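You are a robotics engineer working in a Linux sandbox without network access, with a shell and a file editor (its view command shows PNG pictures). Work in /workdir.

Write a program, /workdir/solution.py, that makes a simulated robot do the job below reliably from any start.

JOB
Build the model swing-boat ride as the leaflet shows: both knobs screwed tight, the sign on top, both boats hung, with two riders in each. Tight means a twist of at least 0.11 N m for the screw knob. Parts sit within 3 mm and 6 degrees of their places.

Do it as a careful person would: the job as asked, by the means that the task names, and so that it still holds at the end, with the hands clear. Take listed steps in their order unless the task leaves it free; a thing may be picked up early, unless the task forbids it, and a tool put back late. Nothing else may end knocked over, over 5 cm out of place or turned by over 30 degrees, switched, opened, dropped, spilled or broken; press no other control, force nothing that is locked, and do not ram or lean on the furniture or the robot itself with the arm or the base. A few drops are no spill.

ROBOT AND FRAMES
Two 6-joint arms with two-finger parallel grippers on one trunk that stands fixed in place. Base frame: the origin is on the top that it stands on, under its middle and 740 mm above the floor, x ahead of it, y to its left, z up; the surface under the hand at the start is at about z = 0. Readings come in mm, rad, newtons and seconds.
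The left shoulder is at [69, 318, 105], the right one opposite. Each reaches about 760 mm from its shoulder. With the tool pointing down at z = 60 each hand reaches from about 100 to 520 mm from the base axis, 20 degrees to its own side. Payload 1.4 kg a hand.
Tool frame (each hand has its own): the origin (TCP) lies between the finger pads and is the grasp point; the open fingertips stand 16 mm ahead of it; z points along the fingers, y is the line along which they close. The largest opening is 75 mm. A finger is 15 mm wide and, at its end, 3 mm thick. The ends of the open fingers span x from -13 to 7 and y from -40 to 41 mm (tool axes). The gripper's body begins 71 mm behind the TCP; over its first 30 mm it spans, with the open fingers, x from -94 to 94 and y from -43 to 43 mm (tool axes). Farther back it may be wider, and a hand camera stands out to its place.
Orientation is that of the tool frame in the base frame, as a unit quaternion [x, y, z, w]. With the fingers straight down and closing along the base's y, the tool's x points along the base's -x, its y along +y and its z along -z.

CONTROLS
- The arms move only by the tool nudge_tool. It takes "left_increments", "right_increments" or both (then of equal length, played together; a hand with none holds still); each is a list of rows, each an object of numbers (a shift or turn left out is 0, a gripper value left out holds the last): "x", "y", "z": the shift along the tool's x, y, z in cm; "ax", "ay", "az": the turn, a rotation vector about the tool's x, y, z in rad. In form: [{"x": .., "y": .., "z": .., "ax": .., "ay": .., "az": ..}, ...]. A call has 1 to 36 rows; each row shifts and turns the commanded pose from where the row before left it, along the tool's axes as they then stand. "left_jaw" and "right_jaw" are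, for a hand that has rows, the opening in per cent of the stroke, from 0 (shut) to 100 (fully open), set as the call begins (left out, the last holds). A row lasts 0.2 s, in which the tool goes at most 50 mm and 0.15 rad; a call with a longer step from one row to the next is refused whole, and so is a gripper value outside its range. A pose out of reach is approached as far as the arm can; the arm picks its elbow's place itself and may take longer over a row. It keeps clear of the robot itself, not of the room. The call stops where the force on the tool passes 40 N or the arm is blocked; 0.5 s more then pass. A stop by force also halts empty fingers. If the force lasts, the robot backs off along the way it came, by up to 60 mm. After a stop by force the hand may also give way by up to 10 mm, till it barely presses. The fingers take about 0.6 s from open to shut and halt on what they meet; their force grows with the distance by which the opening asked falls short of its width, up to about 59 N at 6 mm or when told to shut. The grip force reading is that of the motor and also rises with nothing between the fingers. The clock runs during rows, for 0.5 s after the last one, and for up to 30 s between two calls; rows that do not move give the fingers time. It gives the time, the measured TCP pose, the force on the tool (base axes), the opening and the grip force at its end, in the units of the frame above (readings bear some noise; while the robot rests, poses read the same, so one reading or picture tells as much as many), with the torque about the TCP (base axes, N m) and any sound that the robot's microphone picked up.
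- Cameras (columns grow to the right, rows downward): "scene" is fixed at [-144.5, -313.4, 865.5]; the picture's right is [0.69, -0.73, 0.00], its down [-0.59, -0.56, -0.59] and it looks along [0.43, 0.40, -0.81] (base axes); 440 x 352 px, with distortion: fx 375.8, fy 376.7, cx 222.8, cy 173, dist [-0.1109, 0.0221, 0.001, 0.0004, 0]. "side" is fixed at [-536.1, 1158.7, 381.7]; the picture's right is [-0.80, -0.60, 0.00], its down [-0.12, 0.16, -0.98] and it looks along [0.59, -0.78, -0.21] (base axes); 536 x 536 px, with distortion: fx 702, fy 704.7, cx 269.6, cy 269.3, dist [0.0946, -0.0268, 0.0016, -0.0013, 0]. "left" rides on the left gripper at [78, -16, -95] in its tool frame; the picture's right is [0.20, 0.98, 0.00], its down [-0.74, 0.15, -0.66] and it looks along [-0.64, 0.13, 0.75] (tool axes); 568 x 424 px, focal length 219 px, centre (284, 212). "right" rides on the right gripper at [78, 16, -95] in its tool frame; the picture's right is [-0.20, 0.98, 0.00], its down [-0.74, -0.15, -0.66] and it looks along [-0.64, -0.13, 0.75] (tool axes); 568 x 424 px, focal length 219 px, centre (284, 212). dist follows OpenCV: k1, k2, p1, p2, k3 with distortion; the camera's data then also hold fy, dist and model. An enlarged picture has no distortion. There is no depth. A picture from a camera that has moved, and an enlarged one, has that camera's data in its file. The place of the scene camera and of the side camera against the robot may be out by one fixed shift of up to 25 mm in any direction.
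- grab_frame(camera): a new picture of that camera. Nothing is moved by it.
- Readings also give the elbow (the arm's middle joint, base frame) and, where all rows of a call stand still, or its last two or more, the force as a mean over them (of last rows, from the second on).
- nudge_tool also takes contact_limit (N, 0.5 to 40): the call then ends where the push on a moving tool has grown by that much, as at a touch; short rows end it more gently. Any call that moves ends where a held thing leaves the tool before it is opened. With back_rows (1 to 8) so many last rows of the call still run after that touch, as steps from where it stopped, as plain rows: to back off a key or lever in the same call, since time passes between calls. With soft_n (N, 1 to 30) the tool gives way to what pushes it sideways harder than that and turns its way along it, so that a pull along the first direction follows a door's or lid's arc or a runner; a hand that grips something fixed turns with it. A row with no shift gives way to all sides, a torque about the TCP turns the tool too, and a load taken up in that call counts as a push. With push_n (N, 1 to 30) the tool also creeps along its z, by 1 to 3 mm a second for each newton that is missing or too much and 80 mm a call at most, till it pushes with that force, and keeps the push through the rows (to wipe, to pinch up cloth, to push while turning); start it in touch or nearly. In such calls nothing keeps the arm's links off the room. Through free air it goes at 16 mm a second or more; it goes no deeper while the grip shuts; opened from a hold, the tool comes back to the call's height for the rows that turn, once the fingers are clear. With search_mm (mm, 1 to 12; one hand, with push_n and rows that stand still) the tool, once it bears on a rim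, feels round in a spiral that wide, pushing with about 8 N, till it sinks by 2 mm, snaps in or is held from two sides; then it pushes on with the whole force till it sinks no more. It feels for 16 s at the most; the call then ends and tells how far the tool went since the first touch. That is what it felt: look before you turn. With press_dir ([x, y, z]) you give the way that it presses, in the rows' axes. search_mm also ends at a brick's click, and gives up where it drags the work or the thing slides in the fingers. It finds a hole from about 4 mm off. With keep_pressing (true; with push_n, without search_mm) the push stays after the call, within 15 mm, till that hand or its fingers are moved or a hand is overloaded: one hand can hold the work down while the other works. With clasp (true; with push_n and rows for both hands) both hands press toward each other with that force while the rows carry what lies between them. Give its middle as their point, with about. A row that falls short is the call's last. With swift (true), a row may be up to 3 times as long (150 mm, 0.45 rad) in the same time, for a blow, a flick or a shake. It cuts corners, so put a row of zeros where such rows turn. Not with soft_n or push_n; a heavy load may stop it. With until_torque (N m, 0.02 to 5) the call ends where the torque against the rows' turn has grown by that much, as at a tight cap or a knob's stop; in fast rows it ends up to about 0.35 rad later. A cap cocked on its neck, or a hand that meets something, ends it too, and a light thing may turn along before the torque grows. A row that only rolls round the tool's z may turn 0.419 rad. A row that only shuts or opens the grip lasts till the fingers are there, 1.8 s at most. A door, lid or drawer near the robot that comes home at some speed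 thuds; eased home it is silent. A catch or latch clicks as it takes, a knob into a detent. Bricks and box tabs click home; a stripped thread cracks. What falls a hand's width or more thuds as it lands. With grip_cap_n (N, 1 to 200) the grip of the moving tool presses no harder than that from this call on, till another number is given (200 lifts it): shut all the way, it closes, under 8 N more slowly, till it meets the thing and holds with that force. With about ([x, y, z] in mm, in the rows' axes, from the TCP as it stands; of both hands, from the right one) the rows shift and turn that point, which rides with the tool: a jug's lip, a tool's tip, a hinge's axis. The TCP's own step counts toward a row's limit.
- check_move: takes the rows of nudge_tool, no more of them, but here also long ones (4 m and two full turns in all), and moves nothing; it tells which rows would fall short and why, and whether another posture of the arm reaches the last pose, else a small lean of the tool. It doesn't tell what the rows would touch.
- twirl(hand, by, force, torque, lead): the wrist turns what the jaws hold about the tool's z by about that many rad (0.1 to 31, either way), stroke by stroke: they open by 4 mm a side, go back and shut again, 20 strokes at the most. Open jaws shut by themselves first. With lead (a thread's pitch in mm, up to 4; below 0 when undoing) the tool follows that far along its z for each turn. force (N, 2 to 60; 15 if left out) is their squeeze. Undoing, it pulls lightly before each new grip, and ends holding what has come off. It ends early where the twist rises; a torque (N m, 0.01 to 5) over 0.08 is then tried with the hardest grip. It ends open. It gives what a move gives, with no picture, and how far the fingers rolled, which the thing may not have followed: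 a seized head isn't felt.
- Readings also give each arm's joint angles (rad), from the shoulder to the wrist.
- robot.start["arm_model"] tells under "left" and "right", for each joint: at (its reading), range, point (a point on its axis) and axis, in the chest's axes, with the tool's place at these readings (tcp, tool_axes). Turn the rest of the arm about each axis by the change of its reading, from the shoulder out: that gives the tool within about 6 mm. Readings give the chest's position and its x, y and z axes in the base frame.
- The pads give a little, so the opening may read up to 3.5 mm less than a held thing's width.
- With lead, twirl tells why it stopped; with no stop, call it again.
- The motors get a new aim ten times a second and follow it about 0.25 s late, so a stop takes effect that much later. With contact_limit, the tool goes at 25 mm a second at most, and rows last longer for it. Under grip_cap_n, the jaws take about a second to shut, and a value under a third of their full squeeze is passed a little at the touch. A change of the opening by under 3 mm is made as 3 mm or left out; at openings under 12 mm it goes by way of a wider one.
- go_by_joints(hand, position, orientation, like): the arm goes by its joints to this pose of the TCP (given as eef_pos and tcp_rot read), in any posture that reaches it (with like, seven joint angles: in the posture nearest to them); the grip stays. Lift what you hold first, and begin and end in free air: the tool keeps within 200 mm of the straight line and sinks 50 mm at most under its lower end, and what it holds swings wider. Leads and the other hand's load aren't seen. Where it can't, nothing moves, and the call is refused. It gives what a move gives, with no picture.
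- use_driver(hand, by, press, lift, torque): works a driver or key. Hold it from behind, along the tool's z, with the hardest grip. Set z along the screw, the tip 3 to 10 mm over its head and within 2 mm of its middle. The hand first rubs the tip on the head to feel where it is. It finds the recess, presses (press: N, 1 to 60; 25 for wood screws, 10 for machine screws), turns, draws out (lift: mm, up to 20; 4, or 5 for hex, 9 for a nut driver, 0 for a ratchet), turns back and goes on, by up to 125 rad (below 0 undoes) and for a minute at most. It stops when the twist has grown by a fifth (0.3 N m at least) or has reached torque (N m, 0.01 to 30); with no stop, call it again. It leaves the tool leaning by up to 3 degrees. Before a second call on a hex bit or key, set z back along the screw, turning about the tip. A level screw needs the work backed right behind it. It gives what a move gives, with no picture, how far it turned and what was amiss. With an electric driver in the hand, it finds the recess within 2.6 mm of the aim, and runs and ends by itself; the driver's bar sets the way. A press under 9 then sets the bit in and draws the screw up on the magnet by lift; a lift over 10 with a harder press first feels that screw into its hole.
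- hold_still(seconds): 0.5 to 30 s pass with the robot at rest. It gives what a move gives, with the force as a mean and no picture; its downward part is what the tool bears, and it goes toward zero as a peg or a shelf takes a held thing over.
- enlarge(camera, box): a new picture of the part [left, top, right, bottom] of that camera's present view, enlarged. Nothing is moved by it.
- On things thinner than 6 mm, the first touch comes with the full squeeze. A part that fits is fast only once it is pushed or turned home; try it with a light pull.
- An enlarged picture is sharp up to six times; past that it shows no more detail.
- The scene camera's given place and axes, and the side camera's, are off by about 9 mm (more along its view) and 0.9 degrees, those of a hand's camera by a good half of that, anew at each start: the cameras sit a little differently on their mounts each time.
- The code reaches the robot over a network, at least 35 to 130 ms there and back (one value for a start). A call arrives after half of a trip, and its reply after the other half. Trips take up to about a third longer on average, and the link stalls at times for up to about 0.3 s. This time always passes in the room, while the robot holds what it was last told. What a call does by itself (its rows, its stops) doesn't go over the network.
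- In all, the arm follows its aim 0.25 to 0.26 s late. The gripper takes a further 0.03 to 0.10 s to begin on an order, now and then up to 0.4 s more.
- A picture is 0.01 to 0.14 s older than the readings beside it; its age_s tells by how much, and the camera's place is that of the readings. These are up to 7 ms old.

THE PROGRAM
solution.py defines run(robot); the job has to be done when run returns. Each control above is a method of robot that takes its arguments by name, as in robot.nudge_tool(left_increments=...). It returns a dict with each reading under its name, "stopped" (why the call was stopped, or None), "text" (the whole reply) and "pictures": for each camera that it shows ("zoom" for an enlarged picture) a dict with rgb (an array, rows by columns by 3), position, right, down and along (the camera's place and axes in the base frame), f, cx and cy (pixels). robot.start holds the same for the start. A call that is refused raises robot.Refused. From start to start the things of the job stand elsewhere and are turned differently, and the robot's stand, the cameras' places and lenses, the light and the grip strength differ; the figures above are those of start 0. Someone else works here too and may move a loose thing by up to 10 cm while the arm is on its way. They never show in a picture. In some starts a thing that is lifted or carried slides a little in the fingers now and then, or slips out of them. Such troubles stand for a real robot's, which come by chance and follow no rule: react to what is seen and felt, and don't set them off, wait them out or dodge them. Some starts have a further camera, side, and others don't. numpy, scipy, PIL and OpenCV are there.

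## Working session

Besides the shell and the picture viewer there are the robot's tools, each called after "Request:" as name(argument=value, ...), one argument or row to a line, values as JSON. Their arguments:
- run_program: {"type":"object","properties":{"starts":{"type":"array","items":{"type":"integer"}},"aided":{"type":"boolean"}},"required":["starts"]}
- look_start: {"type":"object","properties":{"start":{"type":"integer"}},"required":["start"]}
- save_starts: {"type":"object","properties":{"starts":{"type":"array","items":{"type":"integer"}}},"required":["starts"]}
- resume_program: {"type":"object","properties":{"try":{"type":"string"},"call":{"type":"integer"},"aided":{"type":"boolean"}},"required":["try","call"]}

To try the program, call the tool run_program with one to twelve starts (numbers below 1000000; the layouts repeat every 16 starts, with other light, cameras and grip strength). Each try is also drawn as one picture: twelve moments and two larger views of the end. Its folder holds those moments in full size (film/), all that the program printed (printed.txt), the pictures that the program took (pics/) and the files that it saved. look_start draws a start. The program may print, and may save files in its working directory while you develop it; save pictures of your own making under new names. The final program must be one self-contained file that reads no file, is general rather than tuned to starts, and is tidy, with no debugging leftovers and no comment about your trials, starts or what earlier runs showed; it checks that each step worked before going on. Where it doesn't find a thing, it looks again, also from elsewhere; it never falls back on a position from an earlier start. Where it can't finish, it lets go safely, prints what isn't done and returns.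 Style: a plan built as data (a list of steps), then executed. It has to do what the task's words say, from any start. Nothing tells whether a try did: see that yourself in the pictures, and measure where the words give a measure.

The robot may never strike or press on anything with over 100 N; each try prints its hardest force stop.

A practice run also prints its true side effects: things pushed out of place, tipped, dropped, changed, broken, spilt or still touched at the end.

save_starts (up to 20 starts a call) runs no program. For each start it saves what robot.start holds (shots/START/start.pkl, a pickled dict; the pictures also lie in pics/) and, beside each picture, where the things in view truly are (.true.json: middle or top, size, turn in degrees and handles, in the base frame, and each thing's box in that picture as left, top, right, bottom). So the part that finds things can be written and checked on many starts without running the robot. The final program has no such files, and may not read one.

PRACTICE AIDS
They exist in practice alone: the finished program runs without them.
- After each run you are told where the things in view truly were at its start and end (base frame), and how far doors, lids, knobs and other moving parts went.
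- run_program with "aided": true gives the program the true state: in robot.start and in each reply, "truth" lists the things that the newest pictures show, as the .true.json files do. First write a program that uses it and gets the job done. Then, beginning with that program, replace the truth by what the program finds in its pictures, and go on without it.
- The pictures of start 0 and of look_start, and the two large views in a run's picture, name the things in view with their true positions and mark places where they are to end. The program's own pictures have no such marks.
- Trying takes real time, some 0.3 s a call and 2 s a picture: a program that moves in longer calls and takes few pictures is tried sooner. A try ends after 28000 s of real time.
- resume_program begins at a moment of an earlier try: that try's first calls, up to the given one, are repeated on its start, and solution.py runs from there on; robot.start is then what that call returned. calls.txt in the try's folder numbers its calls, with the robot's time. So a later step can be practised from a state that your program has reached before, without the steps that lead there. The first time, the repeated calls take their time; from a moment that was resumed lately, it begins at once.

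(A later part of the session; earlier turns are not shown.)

View /tmp/scenes.png

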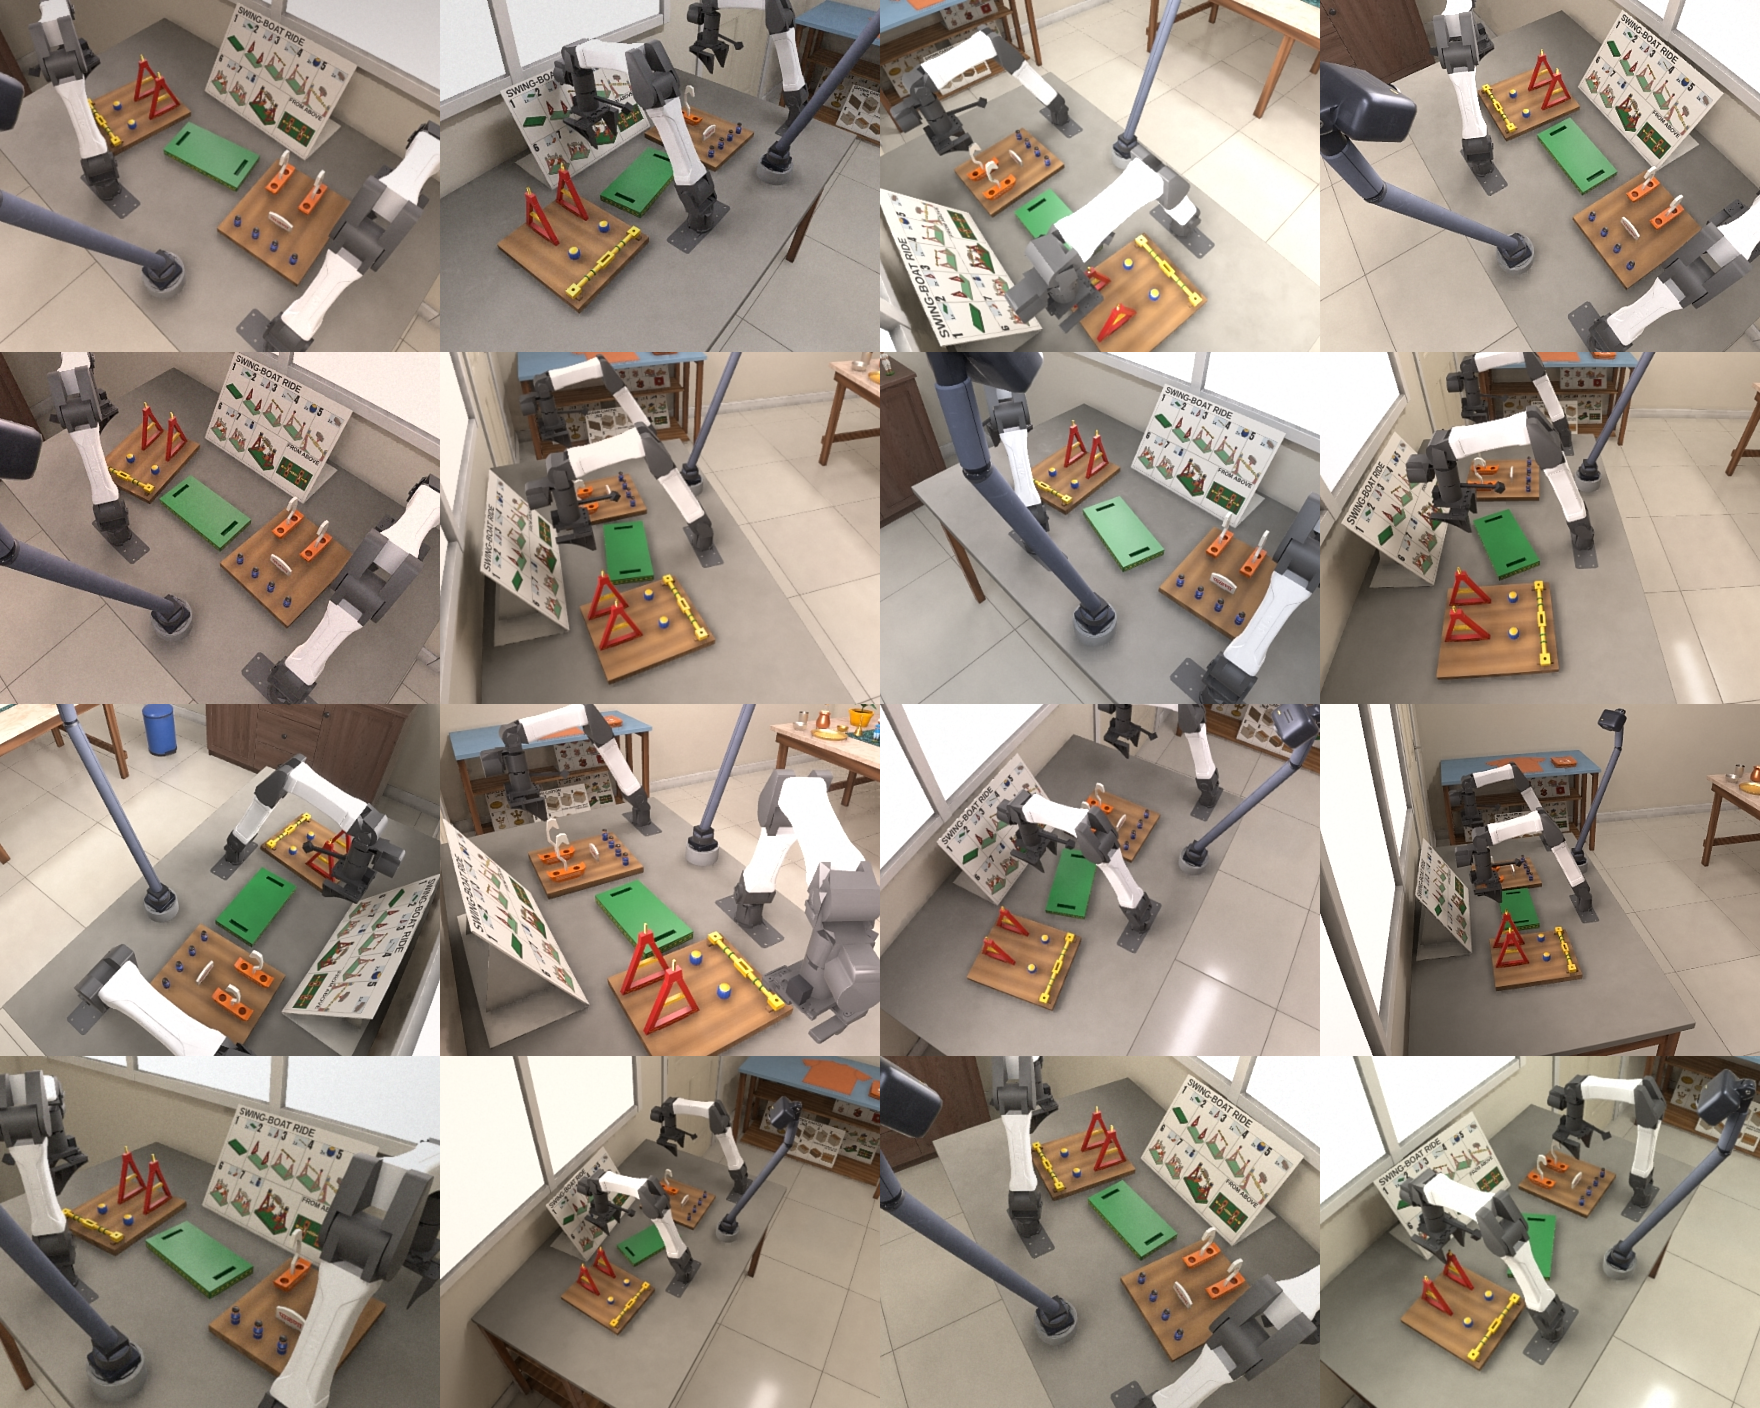

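```bash
cd /workdir; python3 -c "
import json,pickle,glob
import numpy as np
np.set_printoptions(precision=2,suppress=True)
for s in range(16):
    d=pickle.load(open(f'shots/{s}/start.pkl','rb'))
    T={}
    for f in glob.glob(f'shots/{s}/pics/*.true.json'):
        for th in json.load(open(f))['things']:
            if 'size' not in th: print('   odd',th); continue
            T[th['name']]=th
    print(s,d['left_eef_pos'],d['right_eef_pos'],[ (k[:6],T[k]['centre'][:2],T[k]['yaw']) for k in ('ride base','frame board','boat board','swing-boat ride leaflet') if k in T], [k for k in T if k not in ('ride base','frame board','boat board','swing-boat ride leaflet','a-frame','cross beam','swing boat','rider doll','ride sign','screw knob')])
"

```

```text
0 [192.3, 628.4, 112.4] [398.9, -294.5, 120.6] [('ride b', [338.0, 174.0], -79.0), ('frame ', [295.0, 480.0], -100.0), ('boat b', [326.0, -111.0], -85.0)] []
1 [398.5, 294.6, 114.2] [398.8, -294.2, 121.1] [('ride b', [274.0, 270.0], -81.0), ('frame ', [256.0, 556.0], -87.0), ('boat b', [280.0, -15.0], -90.0), ('swing-', [545.0, 254.0], -91.0)] []
2 [399.1, 294.7, 122.9] [398.1, -292.6, 127.6] [('ride b', [336.0, 77.0], -89.0), ('frame ', [304.0, 360.0], -93.0), ('boat b', [329.0, -212.0], -87.0), ('swing-', [612.0, 62.0], -91.0)] []
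3 [188.6, 623.3, 120.6] [398.5, -294.5, 121.0] [('ride b', [325.0, 174.0], -90.0), ('frame ', [319.0, 452.0], -95.0), ('boat b', [330.0, -115.0], -90.0)] []
4 [188.3, 627.7, 116.6] [398.3, -294.6, 120.5] [('ride b', [285.0, 182.0], -89.0), ('frame ', [301.0, 473.0], -77.0), ('boat b', [326.0, -101.0], -93.0)] []
5 [399.2, 294.9, 112.8] [400.6, -294.7, 119.3] [('ride b', [297.0, 271.0], -97.0), ('frame ', [314.0, 557.0], -82.0), ('boat b', [333.0, -16.0], -88.0), ('swing-', [598.0, 305.0], -91.0)] []
6 [187.0, 628.3, 119.3] [397.4, -294.3, 120.9] [('ride b', [263.0, 163.0], -107.0), ('frame ', [323.0, 470.0], -84.0), ('boat b', [330.0, -152.0], -86.0)] []
7 [393.4, 295.7, 120.3] [397.9, -294.3, 120.9] [('ride b', [308.0, 291.0], -67.0), ('frame ', [313.0, 579.0], -88.0), ('boat b', [326.0, -34.0], -92.0), ('swing-', [602.0, 234.0], -90.0)] []
8 [393.5, 295.6, 118.5] [400.3, -295.1, 120.1] [('ride b', [229.0, 178.0], -91.0), ('frame ', [266.0, 479.0], -99.0), ('boat b', [277.0, -95.0], -88.0), ('swing-', [556.0, 150.0], -92.0)] []
   odd {'name': 'brown carton left bottom flap', 'centre': [320.0, 680.0, -242.0], 'handles': [[293.0, 658.0, -241.0]], 'moves': 'turns', 'axis': [0.0, -1.0, 0.03], 'pivot': [356.0, 680.0, -242.0], 'now': 0.0, 'shut_open': [90.0, 0.0], 'box': [12, 482, 77, 515]}
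   odd {'name': 'brown carton left bottom flap', 'centre': [320.0, 680.0, -242.0], 'handles': [[293.0, 658.0, -241.0]], 'moves': 'turns', 'axis': [0.0, -1.0, 0.03], 'pivot': [356.0, 680.0, -242.0], 'now': 0.0, 'shut_open': [90.0, 0.0]}
   odd {'name': 'brown carton left bottom flap', 'centre': [320.0, 680.0, -242.0], 'handles': [[293.0, 658.0, -241.0]], 'moves': 'turns', 'axis': [0.0, -1.0, 0.03], 'pivot': [356.0, 680.0, -242.0], 'now': 0.0, 'shut_open': [90.0, 0.0]}
   odd {'name': 'brown carton left bottom flap', 'centre': [320.0, 680.0, -242.0], 'handles': [[293.0, 658.0, -241.0]], 'moves': 'turns', 'axis': [0.0, -1.0, 0.03], 'pivot': [356.0, 680.0, -242.0], 'now': 0.0, 'shut_open': [90.0, 0.0]}
9 [188.5, 629.7, 112.6] [399.4, -294.9, 121.1] [('ride b', [292.0, 173.0], -85.0), ('frame ', [303.0, 445.0], -90.0), ('boat b', [334.0, -131.0], -91.0)] []
10 [399.5, 294.6, 114.5] [397.7, -294.6, 122.0] [('ride b', [325.0, 275.0], -72.0), ('frame ', [315.0, 579.0], -80.0), ('boat b', [330.0, -15.0], -90.0), ('swing-', [603.0, 264.0], -89.0)] []
11 [396.9, 294.1, 115.6] [398.9, -294.4, 120.9] [('ride b', [323.0, 261.0], -91.0), ('frame ', [318.0, 555.0], -92.0), ('boat b', [334.0, -5.0], -88.0), ('swing-', [609.0, 265.0], -92.0)] []
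12 [177.3, 534.8, 125.0] [397.9, -295.0, 121.2] [('ride b', [329.0, 139.0], -96.0), ('frame ', [322.0, 434.0], -81.0), ('boat b', [329.0, -158.0], -89.0), ('swing-', [598.0, 91.0], -92.0)] []
13 [396.4, 294.8, 115.6] [398.6, -295.7, 120.5] [('ride b', [272.0, 217.0], -113.0), ('frame ', [277.0, 524.0], -95.0), ('boat b', [280.0, -65.0], -90.0), ('swing-', [554.0, 228.0], -87.0)] []
14 [187.2, 628.0, 112.4] [395.2, -295.3, 127.0] [('ride b', [327.0, 184.0], -84.0), ('frame ', [310.0, 466.0], -94.0), ('boat b', [330.0, -97.0], -92.0)] []
15 [398.0, 298.2, 126.2] [306.6, -295.8, 126.1] [('ride b', [270.0, 80.0], -63.0), ('frame ', [302.0, 390.0], -88.0), ('boat b', [326.0, -235.0], -88.0), ('swing-', [605.0, 95.0], -94.0)] []
```

Request:
look_start(
  start=6,
)

```text
time: 0.0
left_eef_pos: [187.0, 628.3, 119.3]
left_tcp_rot: [-0.004, 1.0, 0.014, 0.001]
left_contact_force: [0.1, -0.2, 1.0]
left_torque: [0.0, 0.01, -0.02]
left_gripper_width: 75.0
left_finger_force: 0.0
left_joint angles: [-1.086, 0.356, 0.0, 1.426, 1.333, 1.583, -1.077]
left_elbow: [111.9, 399.0, 352.0]
right_eef_pos: [397.4, -294.3, 120.9]
right_tcp_rot: [0.003, 1.0, 0.007, -0.012]
right_contact_force: [-0.5, 0.8, -0.3]
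right_torque: [0.01, 0.0, 0.03]
right_gripper_width: 75.0
right_finger_force: 0.0
right_joint angles: [0.009, 0.454, 0.0, 1.286, 1.426, 1.557, 0.014]
right_elbow: [196.0, -299.0, 342.1]
chest position: [0.0, 0.0, 104.9]
chest axes: [[1.0, 0.0, 0.0], [0.0, 1.0, 0.0], [0.0, 0.0, 1.0]]
pictures: runs/002_start6/pics/000_scene.png, runs/002_start6/pics/000_right.png, runs/002_start6/pics/000_left.png, runs/002_start6/pics/000_side.png
```

```bash
mkdir -p /workdir/dev; cd /workdir/dev; cat > kin.py <<'EOF'
import numpy as np, pickle
from scipy.spatial.transform import Rotation as Rot
class Kin:
    def __init__(s, m, chest=(0,0,105.)):
        s.at=np.array(m['at']); s.rng=np.array(m['range']); s.pt=np.array(m['point'])+chest
        s.ax=np.array(m['axis']); s.tcp=np.array(m['tcp'])+chest; s.R=np.array(m['tool_axes']).T
        s.idx=[i for i in range(7) if np.linalg.norm(s.ax[i])>.5]
        for i in s.idx: s.ax[i]/=np.linalg.norm(s.ax[i])
        s.R=Rot.from_matrix(s.R).as_matrix()
    def fk(s,q,full=False):
        R=np.eye(3);t=np.zeros(3);A=[];P=[]
        for i in s.idx:
            A.append(R@s.ax[i]);P.append(R@s.pt[i]+t)
            r=Rot.from_rotvec(s.ax[i]*(q[i]-s.at[i])).as_matrix()
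            t=t+R@(s.pt[i]-r@s.pt[i]);R=R@r
        p=R@s.tcp+t
        if full: return p,R@s.R,np.array(A),np.array(P)
        return p,R@s.R
    def ik(s,p,R,q0):
        q=np.array(q0,float)
        for it in range(100):
            pp,RR,A,P=s.fk(q,True)
            e=np.r_[p-pp,200*Rot.from_matrix(R@RR.T).as_rotvec()]
            if np.linalg.norm(e)<.01: break
            J=np.r_[np.cross(A,pp-P).T,200*A.T]
            dq=np.linalg.solve(J.T@J+25*np.eye(6),J.T@e)
            dq*=min(1,.3/np.abs(dq).max())
            q[s.idx]+=dq
        return q,np.linalg.norm(e)
if __name__=='__main__':
    np.set_printoptions(precision=2,suppress=True,linewidth=200)
    d=pickle.load(open('../shots/1/start.pkl','rb'))
    k=Kin(d['arm_model']['left'])
    print(k.pt,k.ax,k.at,k.tcp,k.rng)
    D=np.diag([-1.,1,-1])
    for z in (30,60,120,150,180,200,220,250,280,310):
        print('z',z,end=': ')
        for r in (100,150,200,250,300,350,400,450,500):
            q,e=k.ik(np.array([60+r,300,z]),D,k.at)
            print(f'{r}:{q[4]:.2f}/{q[3]:.2f}{"!" if e>1 else ""}',end='  ')
        print()
EOF
python3 kin.py
```

```text
[[ 60.  300.   64.1]
 [ 80.  299.8 105. ]
 [ 80.  299.8 105. ]
 [192.  298.9 344.1]
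 [444.  296.8 354.1]
 [483.  296.5 279.8]
 [443.2 296.3 244.8]] [[ 0.    0.   -1.  ]
 [ 0.01  1.    0.  ]
 [ 0.    0.    0.  ]
 [ 0.01  1.    0.  ]
 [ 0.01  1.    0.  ]
 [ 1.   -0.01 -0.01]
 [ 0.01  0.01  1.  ]] [0.01 0.44 0.   1.33 1.38 1.56 0.01] [398.3 294.6 114.2] [[-2.58  3.02]
 [-1.54  2.06]
 [ 0.    0.  ]
 [ 0.03  3.05]
 [-1.54  1.54]
 [ 0.03  3.11]
 [-2.06  2.06]]
z 30: 100:1.05/2.56  150:0.96/2.42  200:0.93/2.24  250:0.94/2.05  300:0.99/1.82  350:1.07/1.55  400:1.20/1.22  450:1.42/0.71  500:1.67/0.15!  
z 60: 100:1.18/2.45  150:1.09/2.32  200:1.06/2.16  250:1.06/1.96  300:1.10/1.74  350:1.18/1.47  400:1.31/1.12  450:1.60/0.48  500:1.73/0.13!  
z 120: 100:1.43/2.22  150:1.34/2.10  200:1.30/1.95  250:1.30/1.76  300:1.34/1.53  350:1.42/1.24  400:1.58/0.82  450:1.87/0.13!  500:1.82/0.13!  
z 150: 100:1.54/2.09  150:1.46/1.97  200:1.42/1.82  250:1.42/1.64  300:1.46/1.40  350:1.55/1.09  400:1.78/0.53  450:1.92/0.13!  500:1.86/0.13!  
z 180: 100:1.65/1.95  150:1.57/1.84  200:1.54/1.69  250:1.54/1.50  300:1.59/1.25  350:1.70/0.89  400:2.02/0.13!  450:1.96/0.13!  500:1.90/0.13!  
z 200: 100:1.72/1.85  150:1.65/1.74  200:1.62/1.59  250:1.63/1.39  300:1.68/1.13  350:1.82/0.71  400:2.05/0.13!  450:1.98/0.13!  500:1.92/0.13!  
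z 220: 100:1.79/1.75  150:1.73/1.64  200:1.70/1.48  250:1.71/1.28  300:1.78/0.99  350:2.05/0.32  400:2.07/0.13!  450:2.01/0.13!  500:1.95/0.13!  
z 250: 100:1.90/1.58  150:1.85/1.46  200:1.83/1.30  250:1.86/1.07  300:1.97/0.69  350:2.18/0.13!  400:2.11/0.13!  450:2.04/0.13!  500:1.98/0.13!  
z 280: 100:2.02/1.39  150:1.98/1.26  200:1.98/1.08  250:2.04/0.78  300:2.26/0.20!  350:2.21/0.13!  400:2.14/0.13!  450:2.08/0.13!  500:2.01/0.13!  
z 310: 100:2.16/1.16  150:2.13/1.01  200:2.17/0.77  250:2.32/0.30!  300:2.29/0.19!  350:2.25/0.13!  400:2.17/0.13!  450:2.11/0.13!  500:2.04/0.13!  
```

```bash
cd /workdir; cat > solution.py <<'EOF'
import numpy as np, pickle
def run(robot):
    def z(cam, box):
        r = robot.enlarge(camera=cam, box=box)
        p = r['pictures']['zoom']
        print(r['text'], {k:(v if k!='rgb' else v.shape) for k,v in p.items()})
    z('scene',[235,15,405,175])
    z('scene',[245,30,325,110])
    z('scene',[315,60,395,140])
    z('scene',[240,70,320,150])
    z('scene',[290,90,370,170])
    z('scene',[215,170,375,300])
    z('scene',[110,45,250,165])
    r = robot.nudge_tool(left_increments=[{'z':-3}]*2)
    print(r['text']); print(r.keys(), r['pictures'].keys())
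    r = robot.nudge_tool(left_increments=[{}])
    print(r['text']); print(r.keys(), r['pictures'].keys())
    r = robot.check_move(left_increments=[{'z':-10}])
    print(r['text']); print(r.keys())
    print([a for a in dir(robot) if not a.startswith('_')])
EOF
```

```text
(no output)
```

Request:
run_program(
  starts=[14],
  aided=true,
)

```text
start 14: the program ran to its end; ended at 3 s after 10 calls; force stops 0; side effects: none; picture: runs/003_start14/film.png
truly, at the start (base frame, mm): ride base middle [327.0, 184.0, 11.0], turned -84.0 degrees; a-frame middle [387.0, 491.0, 91.0], turned -94.0 degrees; a-frame middle [380.0, 391.0, 91.0], turned -94.0 degrees; cross beam middle [201.0, 474.0, 34.0], turned -94.0 degrees; swing boat middle [403.0, -30.0, 88.0], turned -92.0 degrees; swing boat middle [398.0, -130.0, 88.0], turned -92.0 degrees; rider doll middle [233.0, -8.0, 39.0], turned -92.0 degrees; rider doll middle [231.0, -63.0, 39.0], turned -92.0 degrees; rider doll middle [229.0, -118.0, 39.0], turned -92.0 degrees; rider doll middle [226.0, -173.0, 39.0], turned -92.0 degrees; ride sign middle [295.0, -96.0, 33.0], turned -92.0 degrees; screw knob middle [273.0, 499.0, 34.0], turned -94.0 degrees; screw knob middle [265.0, 399.0, 34.0], turned -94.0 degrees; frame board middle [310.0, 466.0, 14.0], turned -94.0 degrees; boat board middle [330.0, -97.0, 10.0], turned -92.0 degrees
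truly, at the end (base frame, mm): ride base middle [327.0, 184.0, 11.0], turned -84.0 degrees; a-frame middle [387.0, 491.0, 91.0], turned -94.0 degrees; a-frame middle [380.0, 391.0, 91.0], turned -94.0 degrees; cross beam middle [201.0, 474.0, 34.0], turned -94.0 degrees; swing boat middle [403.0, -30.0, 88.0], turned -92.0 degrees; swing boat middle [398.0, -130.0, 88.0], turned -92.0 degrees; rider doll middle [233.0, -8.0, 39.0], turned -92.0 degrees; rider doll middle [231.0, -63.0, 39.0], turned -92.0 degrees; rider doll middle [229.0, -118.0, 39.0], turned -92.0 degrees; rider doll middle [226.0, -173.0, 39.0], turned -92.0 degrees; ride sign middle [295.0, -96.0, 33.0], turned -92.0 degrees; screw knob middle [273.0, 499.0, 34.0], turned -94.0 degrees; screw knob middle [265.0, 399.0, 34.0], turned -94.0 degrees; boat board middle [330.0, -97.0, 10.0], turned -92.0 degrees; frame board middle [310.0, 466.0, 14.0], turned -94.0 degrees
ight_finger_force: 0.0
right_joint angles: [0.009, 0.452, 0.0, 1.265, 1.454, 1.562, 0.01]
right_elbow: [194.9, -298.9, 343.0]
left joints allow a turn about the tool's z of: [0.873, -0.175]
chest position: [-0.2, 0.1, 105.0]
chest axes: [[1.0, 0.0, 0.0], [0.0, 1.0, 0.0], [0.0, 0.0, 1.0]]
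dict_keys(['stopped', 'text', 'time', 'left_eef_pos', 'left_tcp_rot', 'left_contact_force', 'left_torque', 'left_gripper_width', 'left_finger_force', 'left_joint angles', 'left_elbow', 'left hand out of reach, approached as far as the arm can', 'right_eef_pos', 'right_tcp_rot', 'right_contact_force', 'right_torque', 'right_gripper_width', 'right_finger_force', 'right_joint angles', 'right_elbow', "left joints allow a turn about the tool's z of", 'chest position', 'chest axes', 'truth', 'pictures']) dict_keys([])
time: 2.7
left_eef_pos: [187.8, 628.1, 167.7]
left_tcp_rot: [-0.005, 1.0, 0.024, 0.008]
left_contact_force: [-2.4, -5.0, -3.4]
left_mean force: [-2.38, -5.12, -3.9]
left_torque: [0.18, -0.08, 0.02]
left_gripper_width: 75.0
left_finger_force: 0.0
left_joint angles: [-1.086, 0.361, 0.0, 1.225, 1.508, 1.58, -1.077]
left_elbow: [112.8, 399.9, 352.1]
right_eef_pos: [395.2, -295.1, 127.0]
right_tcp_rot: [0.0, 1.0, 0.004, -0.015]
right_contact_force: [0.1, 0.3, 0.5]
right_mean force: [0.05, -0.07, -0.13]
right_torque: [0.01, -0.03, 0.01]
right_gripper_width: 75.0
right_finger_force: 0.1
right_joint angles: [0.009, 0.452, 0.0, 1.265, 1.454, 1.562, 0.01]
right_elbow: [194.9, -298.9, 343.0]
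left joints allow a turn about the tool's z of: [0.873, -0.175]
chest position: [-0.2, 0.1, 105.0]
chest axes: [[1.0, 0.0, 0.0], [0.0, 1.0, 0.0], [0.0, 0.0, 1.0]]
dict_keys(['stopped', 'text', 'time', 'left_eef_pos', 'left_tcp_rot', 'left_contact_force', 'left_mean force', 'left_torque', 'left_gripper_width', 'left_finger_force', 'left_joint angles', 'left_elbow', 'right_eef_pos', 'right_tcp_rot', 'right_contact_force', 'right_mean force', 'right_torque', 'right_gripper_width', 'right_finger_force', 'right_joint angles', 'right_elbow', "left joints allow a turn about the tool's z of", 'chest position', 'chest axes', 'truth', 'pictures']) dict_keys([])
left hand would fall short: row 1 (row 1: joint 4 at its end (1 is at the shoulder); short by 99.0 mm and 0.0 rad; no clear posture reaches the last pose from here; it does with the tool turned by [0.524, 0.0, 0.0] rad about the base axes)
dict_keys(['stopped', 'text', 'left hand would fall short', 'truth', 'pictures'])
['Refused', 'start']
```

```bash
cd /workdir/runs/003_start14; ls . pics film; cat calls.txt; head -30 printed.txt | cut -c1-400; python3 -c "
from PIL import Image
import glob
for f in sorted(glob.glob('pics/*zoom*.png')): print(f, Image.open(f).size)"
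```

```text
.:
calls.txt
film
film.png
pics
printed.txt
solution.py

film:
00_0s.png
01_0s.png
02_0s.png
03_0s.png
04_0s.png
05_0s.png
06_3s.png
07_3s.png
08_3s.png
09_3s.png
10_3s.png
11_3s.png

pics:
000_left.json
000_left.png
000_right.json
000_right.png
000_scene.json
000_scene.png
000_side.json
000_side.png
001_zoom.json
001_zoom.png
002_zoom.json
002_zoom.png
003_zoom.json
003_zoom.png
004_zoom.json
004_zoom.png
005_zoom.json
005_zoom.png
006_zoom.json
006_zoom.png
007_zoom.json
007_zoom.png
1 0.1 s enlarge
2 0.2 s enlarge
3 0.3 s enlarge
4 0.5 s enlarge
5 0.6 s enlarge
6 0.7 s enlarge
7 0.8 s enlarge
8 1.9 s nudge_tool
9 2.7 s nudge_tool
10 2.8 s check_move
2.10 times; it has an f, cx and cy of its own {'position': array([ -94. , -365.4,  837.5]), 'right': array([ 0.8584, -0.513 ,  0.    ]), 'down': array([-0.4059, -0.6792, -0.6115]), 'along': array([ 0.3136,  0.5249, -0.7913]), 'f': 798.1, 'cx': 7.1, 'cy': 346.4, 'age_s': 0.114, 'rgb': (351, 440, 3)}
4.21 times; it has an f, cx and cy of its own {'position': array([ -94. , -365.4,  837.5]), 'right': array([ 0.8584, -0.513 ,  0.    ]), 'down': array([-0.4059, -0.6792, -0.6115]), 'along': array([ 0.3136,  0.5249, -0.7913]), 'f': 1603.8, 'cx': -47.7, 'cy': 616.7, 'age_s': 0.111, 'rgb': (351, 440, 3)}
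4.20 times; it has an f, cx and cy of its own {'position': array([ -94. , -365.4,  837.5]), 'right': array([ 0.8584, -0.513 ,  0.    ]), 'down': array([-0.4059, -0.6792, -0.6115]), 'along': array([ 0.3136,  0.5249, -0.7913]), 'f': 1598.7, 'cx': -349.3, 'cy': 490.0, 'age_s': 0.131, 'rgb': (351, 440, 3)}
4.31 times; it has an f, cx and cy of its own {'position': array([ -94. , -365.4,  837.5]), 'right': array([ 0.8584, -0.513 ,  0.    ]), 'down': array([-0.4059, -0.6792, -0.6115]), 'along': array([ 0.3136,  0.5249, -0.7913]), 'f': 1638.2, 'cx': -29.7, 'cy': 449.5, 'age_s': 0.128, 'rgb': (351, 440, 3)}
4.29 times; it has an f, cx and cy of its own {'position': array([ -94. , -365.4,  837.5]), 'right': array([ 0.8584, -0.513 ,  0.    ]), 'down': array([-0.4059, -0.6792, -0.6115]), 'along': array([ 0.3136,  0.5249, -0.7913]), 'f': 1632.9, 'cx': -247.8, 'cy': 363.8, 'age_s': 0.115, 'rgb': (351, 440, 3)}
2.63 times; it has an f, cx and cy of its own {'position': array([ -94. , -365.4,  837.5]), 'right': array([ 0.8584, -0.513 ,  0.    ]), 'down': array([-0.4059, -0.6792, -0.6115]), 'along': array([ 0.3136,  0.5249, -0.7913]), 'f': 999.6, 'cx': 24.4, 'cy': 8.2, 'age_s': 0.135, 'rgb': (351, 440, 3)}
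2.85 times; it has an f, cx and cy of its own {'position': array([ -94. , -365.4,  837.5]), 'right': array([ 0.8584, -0.513 ,  0.    ]), 'down': array([-0.4059, -0.6792, -0.6115]), 'along': array([ 0.3136,  0.5249, -0.7913]), 'f': 1086.3, 'cx': 345.4, 'cy': 373.3, 'age_s': 0.122, 'rgb': (351, 440, 3)}
time: 1.9
left_eef_pos: [187.8, 628.0, 167.6]
left_tcp_rot: [-0.005, 1.0, 0.023, 0.008]
left_contact_force: [-2.5, -6.1, -5.5]
left_torque: [0.16, -0.09, 0.05]
left_gripper_width: 75.0
left_finger_force: 0.0
left_joint angles: [-1.086, 0.361, 0.0, 1.225, 1.508, 1.58, -1.077]
left_elbow: [112.8, 399.9, 352.1]
left hand out of reach, approached as far as the arm can: row 2 (row 2: joint 4 at its end (1 is at the shoulder); short by 5.0 mm and 0.0 rad)
right_eef_pos: [395.2, -295.1, 127.0]
right_tcp_rot: [0.0, 1.0, 0.004, -0.015]
right_contact_force: [0.4, 0.3, 0.1]
right_torque: [-0.01, -0.02, 0.02]
right_gripper_width: 75.0
right_finger_force: 0.0
right_joint angles: [0.009, 0.452, 0.0, 1.265, 1.454, 1.562, 0.01]
right_elbow: [194.9, -298.9, 343.0]
left joints allow a turn about the tool's z of: [0.873, -0.175]
chest position: [-0.2, 0.1, 105.0]
chest axes: [[1.0, 0.0, 0.0], [0.0, 1.0, 0.0], [0.0, 0.0, 1.0]]
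dict_keys(['stopped', 'text', 'time', 'left_eef_pos', 'left_tcp_rot', 'left_contact_force', 'left_torque', 'left_gripper_width', 'left_finger_force', 'left_joint angles', 'left_elbow', 'left hand out of reach, approached as far as the arm can', 'right_eef_pos', 'right_tcp_rot', 'right_contact_force', 'right_torque', 'right_gripper_width', 'right_finger_force', 'right_joint angles', 'right_elbow', 
time: 2.7
pics/001_zoom.png (440, 351)
pics/002_zoom.png (440, 351)
pics/003_zoom.png (440, 351)
pics/004_zoom.png (440, 351)
pics/005_zoom.png (440, 351)
pics/006_zoom.png (440, 351)
pics/007_zoom.png (440, 351)
```

```bash
cd /workdir/dev; cat > mont.py <<'EOF'
import sys
from PIL import Image, ImageDraw
def mont(files,cols=3,scale=1.0,out='/tmp/m.png'):
    ims=[Image.open(f).convert('RGB') for f in files]
    ims=[i.resize((int(i.width*scale),int(i.height*scale)),Image.LANCZOS) for i in ims]
    w=max(i.width for i in ims);h=max(i.height for i in ims)
    rows=(len(ims)+cols-1)//cols
    W=Image.new('RGB',(w*cols,h*rows))
    for k,i in enumerate(ims):
        W.paste(i,((k%cols)*w,(k//cols)*h)); ImageDraw.Draw(W).text(((k%cols)*w+3,(k//cols)*h+3),files[k].split('/')[-1],fill=(255,0,255))
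    W.save(out)
if __name__=='__main__':
    mont(sys.argv[3:],int(sys.argv[1]),float(sys.argv[2]))
EOF
python3 mont.py 2 1.8 ../runs/003_start14/pics/00[2-5]_zoom.png
```

```text
(no output)
```

View /tmp/m.png

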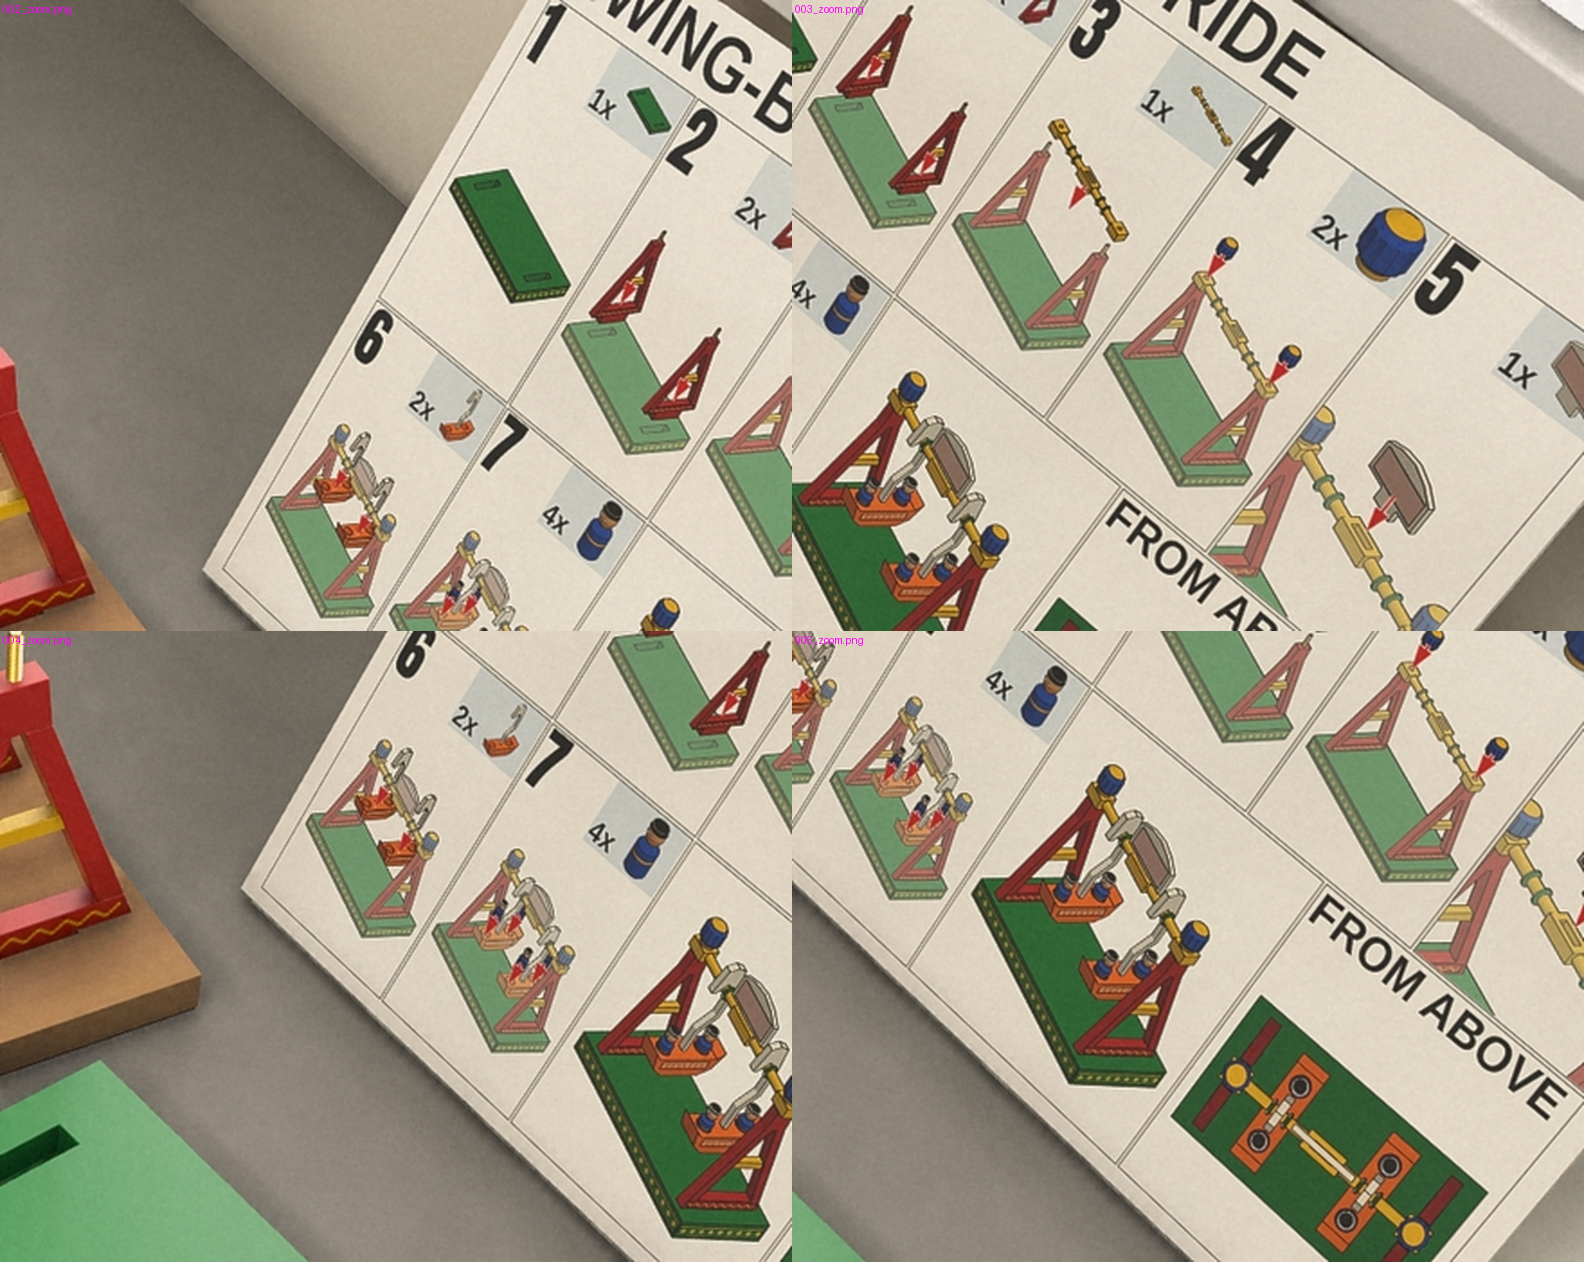

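```bash
cd /workdir/dev; python3 mont.py 2 1.8 ../runs/003_start14/pics/00[67]_zoom.png
```

```text
(no output)
```

View /tmp/m.png

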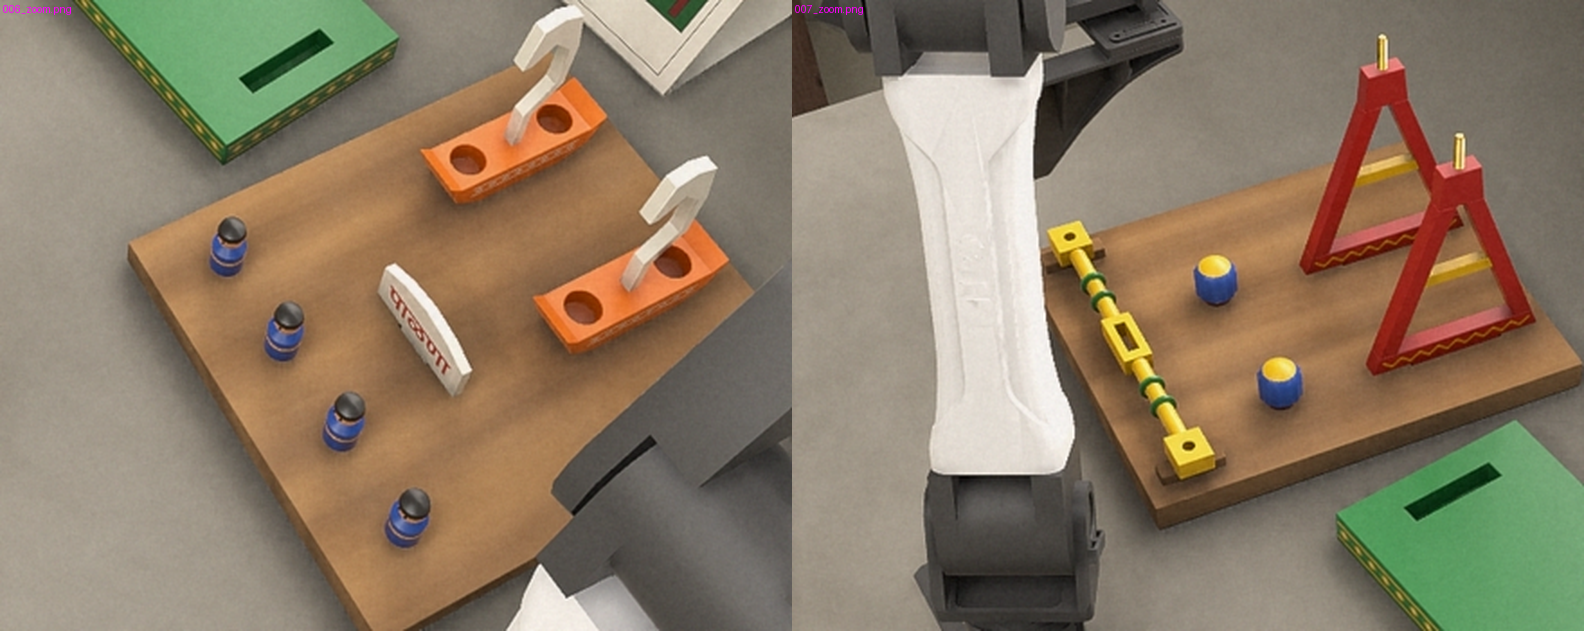

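View /workdir/runs/003_start14/film.png

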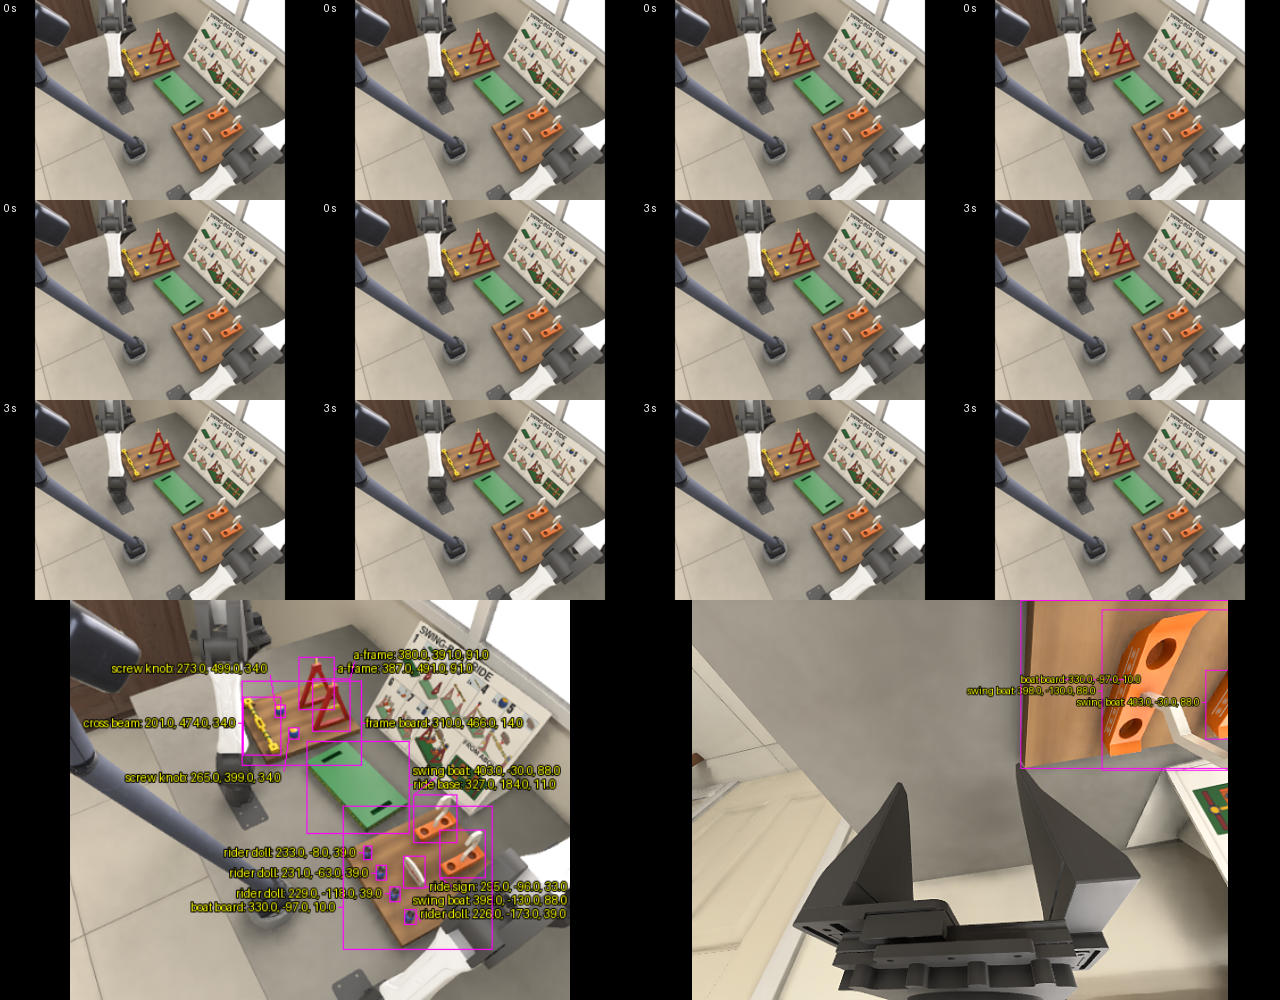

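```bash
cd /workdir/dev; cat > xlib.py <<'EOF'
import numpy as np, pickle
from scipy.spatial.transform import Rotation as Rot
np.set_printoptions(precision=2,suppress=True,linewidth=200)
DOWN=np.diag([-1.,1,-1])
def Rz(a): return Rot.from_euler('z',a,degrees=True).as_matrix()
def Ry(a): return Rot.from_euler('y',a,degrees=True).as_matrix()
def Rx(a): return Rot.from_euler('x',a,degrees=True).as_matrix()
def ori(az,tilt,roll=0): return Rz(az)@Ry(-tilt)@DOWN@Rz(roll)
class X:
    def __init__(s,robot):
        s.r=robot; s.last=robot.start; s.log=[('start',None,robot.start)]
    def call(s,name,**kw):
        r=getattr(s.r,name)(**kw)
        if 'left_eef_pos' in r: s.last=r
        s.log.append((name,kw,r))
        if r.get('stopped'): print('STOPPED',r['stopped'])
        for k in r:
            if 'reach' in k or 'sound' in k: print(k,r[k])
        return r
    def pose(s,h): return np.array(s.last[h+'_eef_pos']),Rot.from_quat(s.last[h+'_tcp_rot']).as_matrix()
    def move(s,h,p,R=None,step=30,astep=.12,**kw):
        p0,R0=s.pose(h)
        if R is None: R=R0
        rv=Rot.from_matrix(R0.T@R).as_rotvec()
        n=int(max(1,np.ceil(np.linalg.norm(p-p0)/step),np.ceil(np.linalg.norm(rv)/astep)))
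        rows=[]
        for i in range(n):
            Ri=R0@Rot.from_rotvec(rv*i/n).as_matrix()
            d=Ri.T@(np.array(p)-p0)/n/10
            rows.append(dict(zip(('x','y','z','ax','ay','az'),map(float,np.r_[d,rv/n]))))
        for i in range(0,n,36): r=s.call('nudge_tool',**{h+'_increments':rows[i:i+36]},**kw)
        p1,R1=s.pose(h)
        print(h,'err',p1-p,np.degrees(Rot.from_matrix(R1@R.T).as_rotvec()),'F',r[h+'_contact_force'],'t',r['time'])
        return r
    def jaw(s,h,pct,**kw): return s.call('nudge_tool',**{h+'_increments':[{}]*4,h+'_jaw':pct},**kw)
    def pic(s,c): return s.call('grab_frame',camera=c)['pictures'][c]
    def zoom(s,c,box): return s.call('enlarge',camera=c,box=[int(b) for b in box])['pictures']['zoom']
    def save(s): pickle.dump(s.log,open('log.pkl','wb'))
    def things(s,name):
        return [t for t in s.r.start['truth'] if t['name']==name]
EOF
cat > e1.py <<'EOF'
def run(robot):
    x=X(robot)
    print(type(robot.start['truth']), str(robot.start['truth'])[:300])
    B=np.array([274.,270,22])
    h='left'
    x.move(h,np.array([330,290,160.]),ori(0,10))
    for p,o in [((300,270,150),(0,0,0)),((300,270,100),(0,0,0)),((260,270,150),(0,20,0)),((240,270,200),(0,30,0)),((300,270,230),(0,45,0)),
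              ((330,230,200),(-20,30,0)),((330,200,150),(-20,10,30)),((300,270,150),(0,0,60)),((300,270,150),(0,0,90)),((300,270,150),(0,0,0)),((300,270,150),(0,0,-60)),((300,270,150),(0,0,-90)),((300,270,150),(0,0,0)),
              ((300,250,150),(40,25,0)),((300,290,150),(-40,25,0)),((300,270,150),(0,0,0))]:
        x.move(h,np.array(p,float),ori(*o))
        x.pic(h)
    for d in [(2,0,0),(2,0,0),(2,0,0),(-2,0,0),(-2,0,0),(-2,0,0),(-2,0,0),(0,2,0),(0,2,0),(0,2,0),(0,-2,0),(0,-2,0),(0,-2,0),(0,-2,0),(0,0,2),(0,0,2),(0,0,2),(0,0,-2),(0,0,-2),(0,0,-2),(0,0,-2)]:
        x.move(h,x.pose(h)[0]+d); x.pic(h)
    x.save()
EOF
cat xlib.py e1.py > ../solution.py
```

```text
(no output)
```

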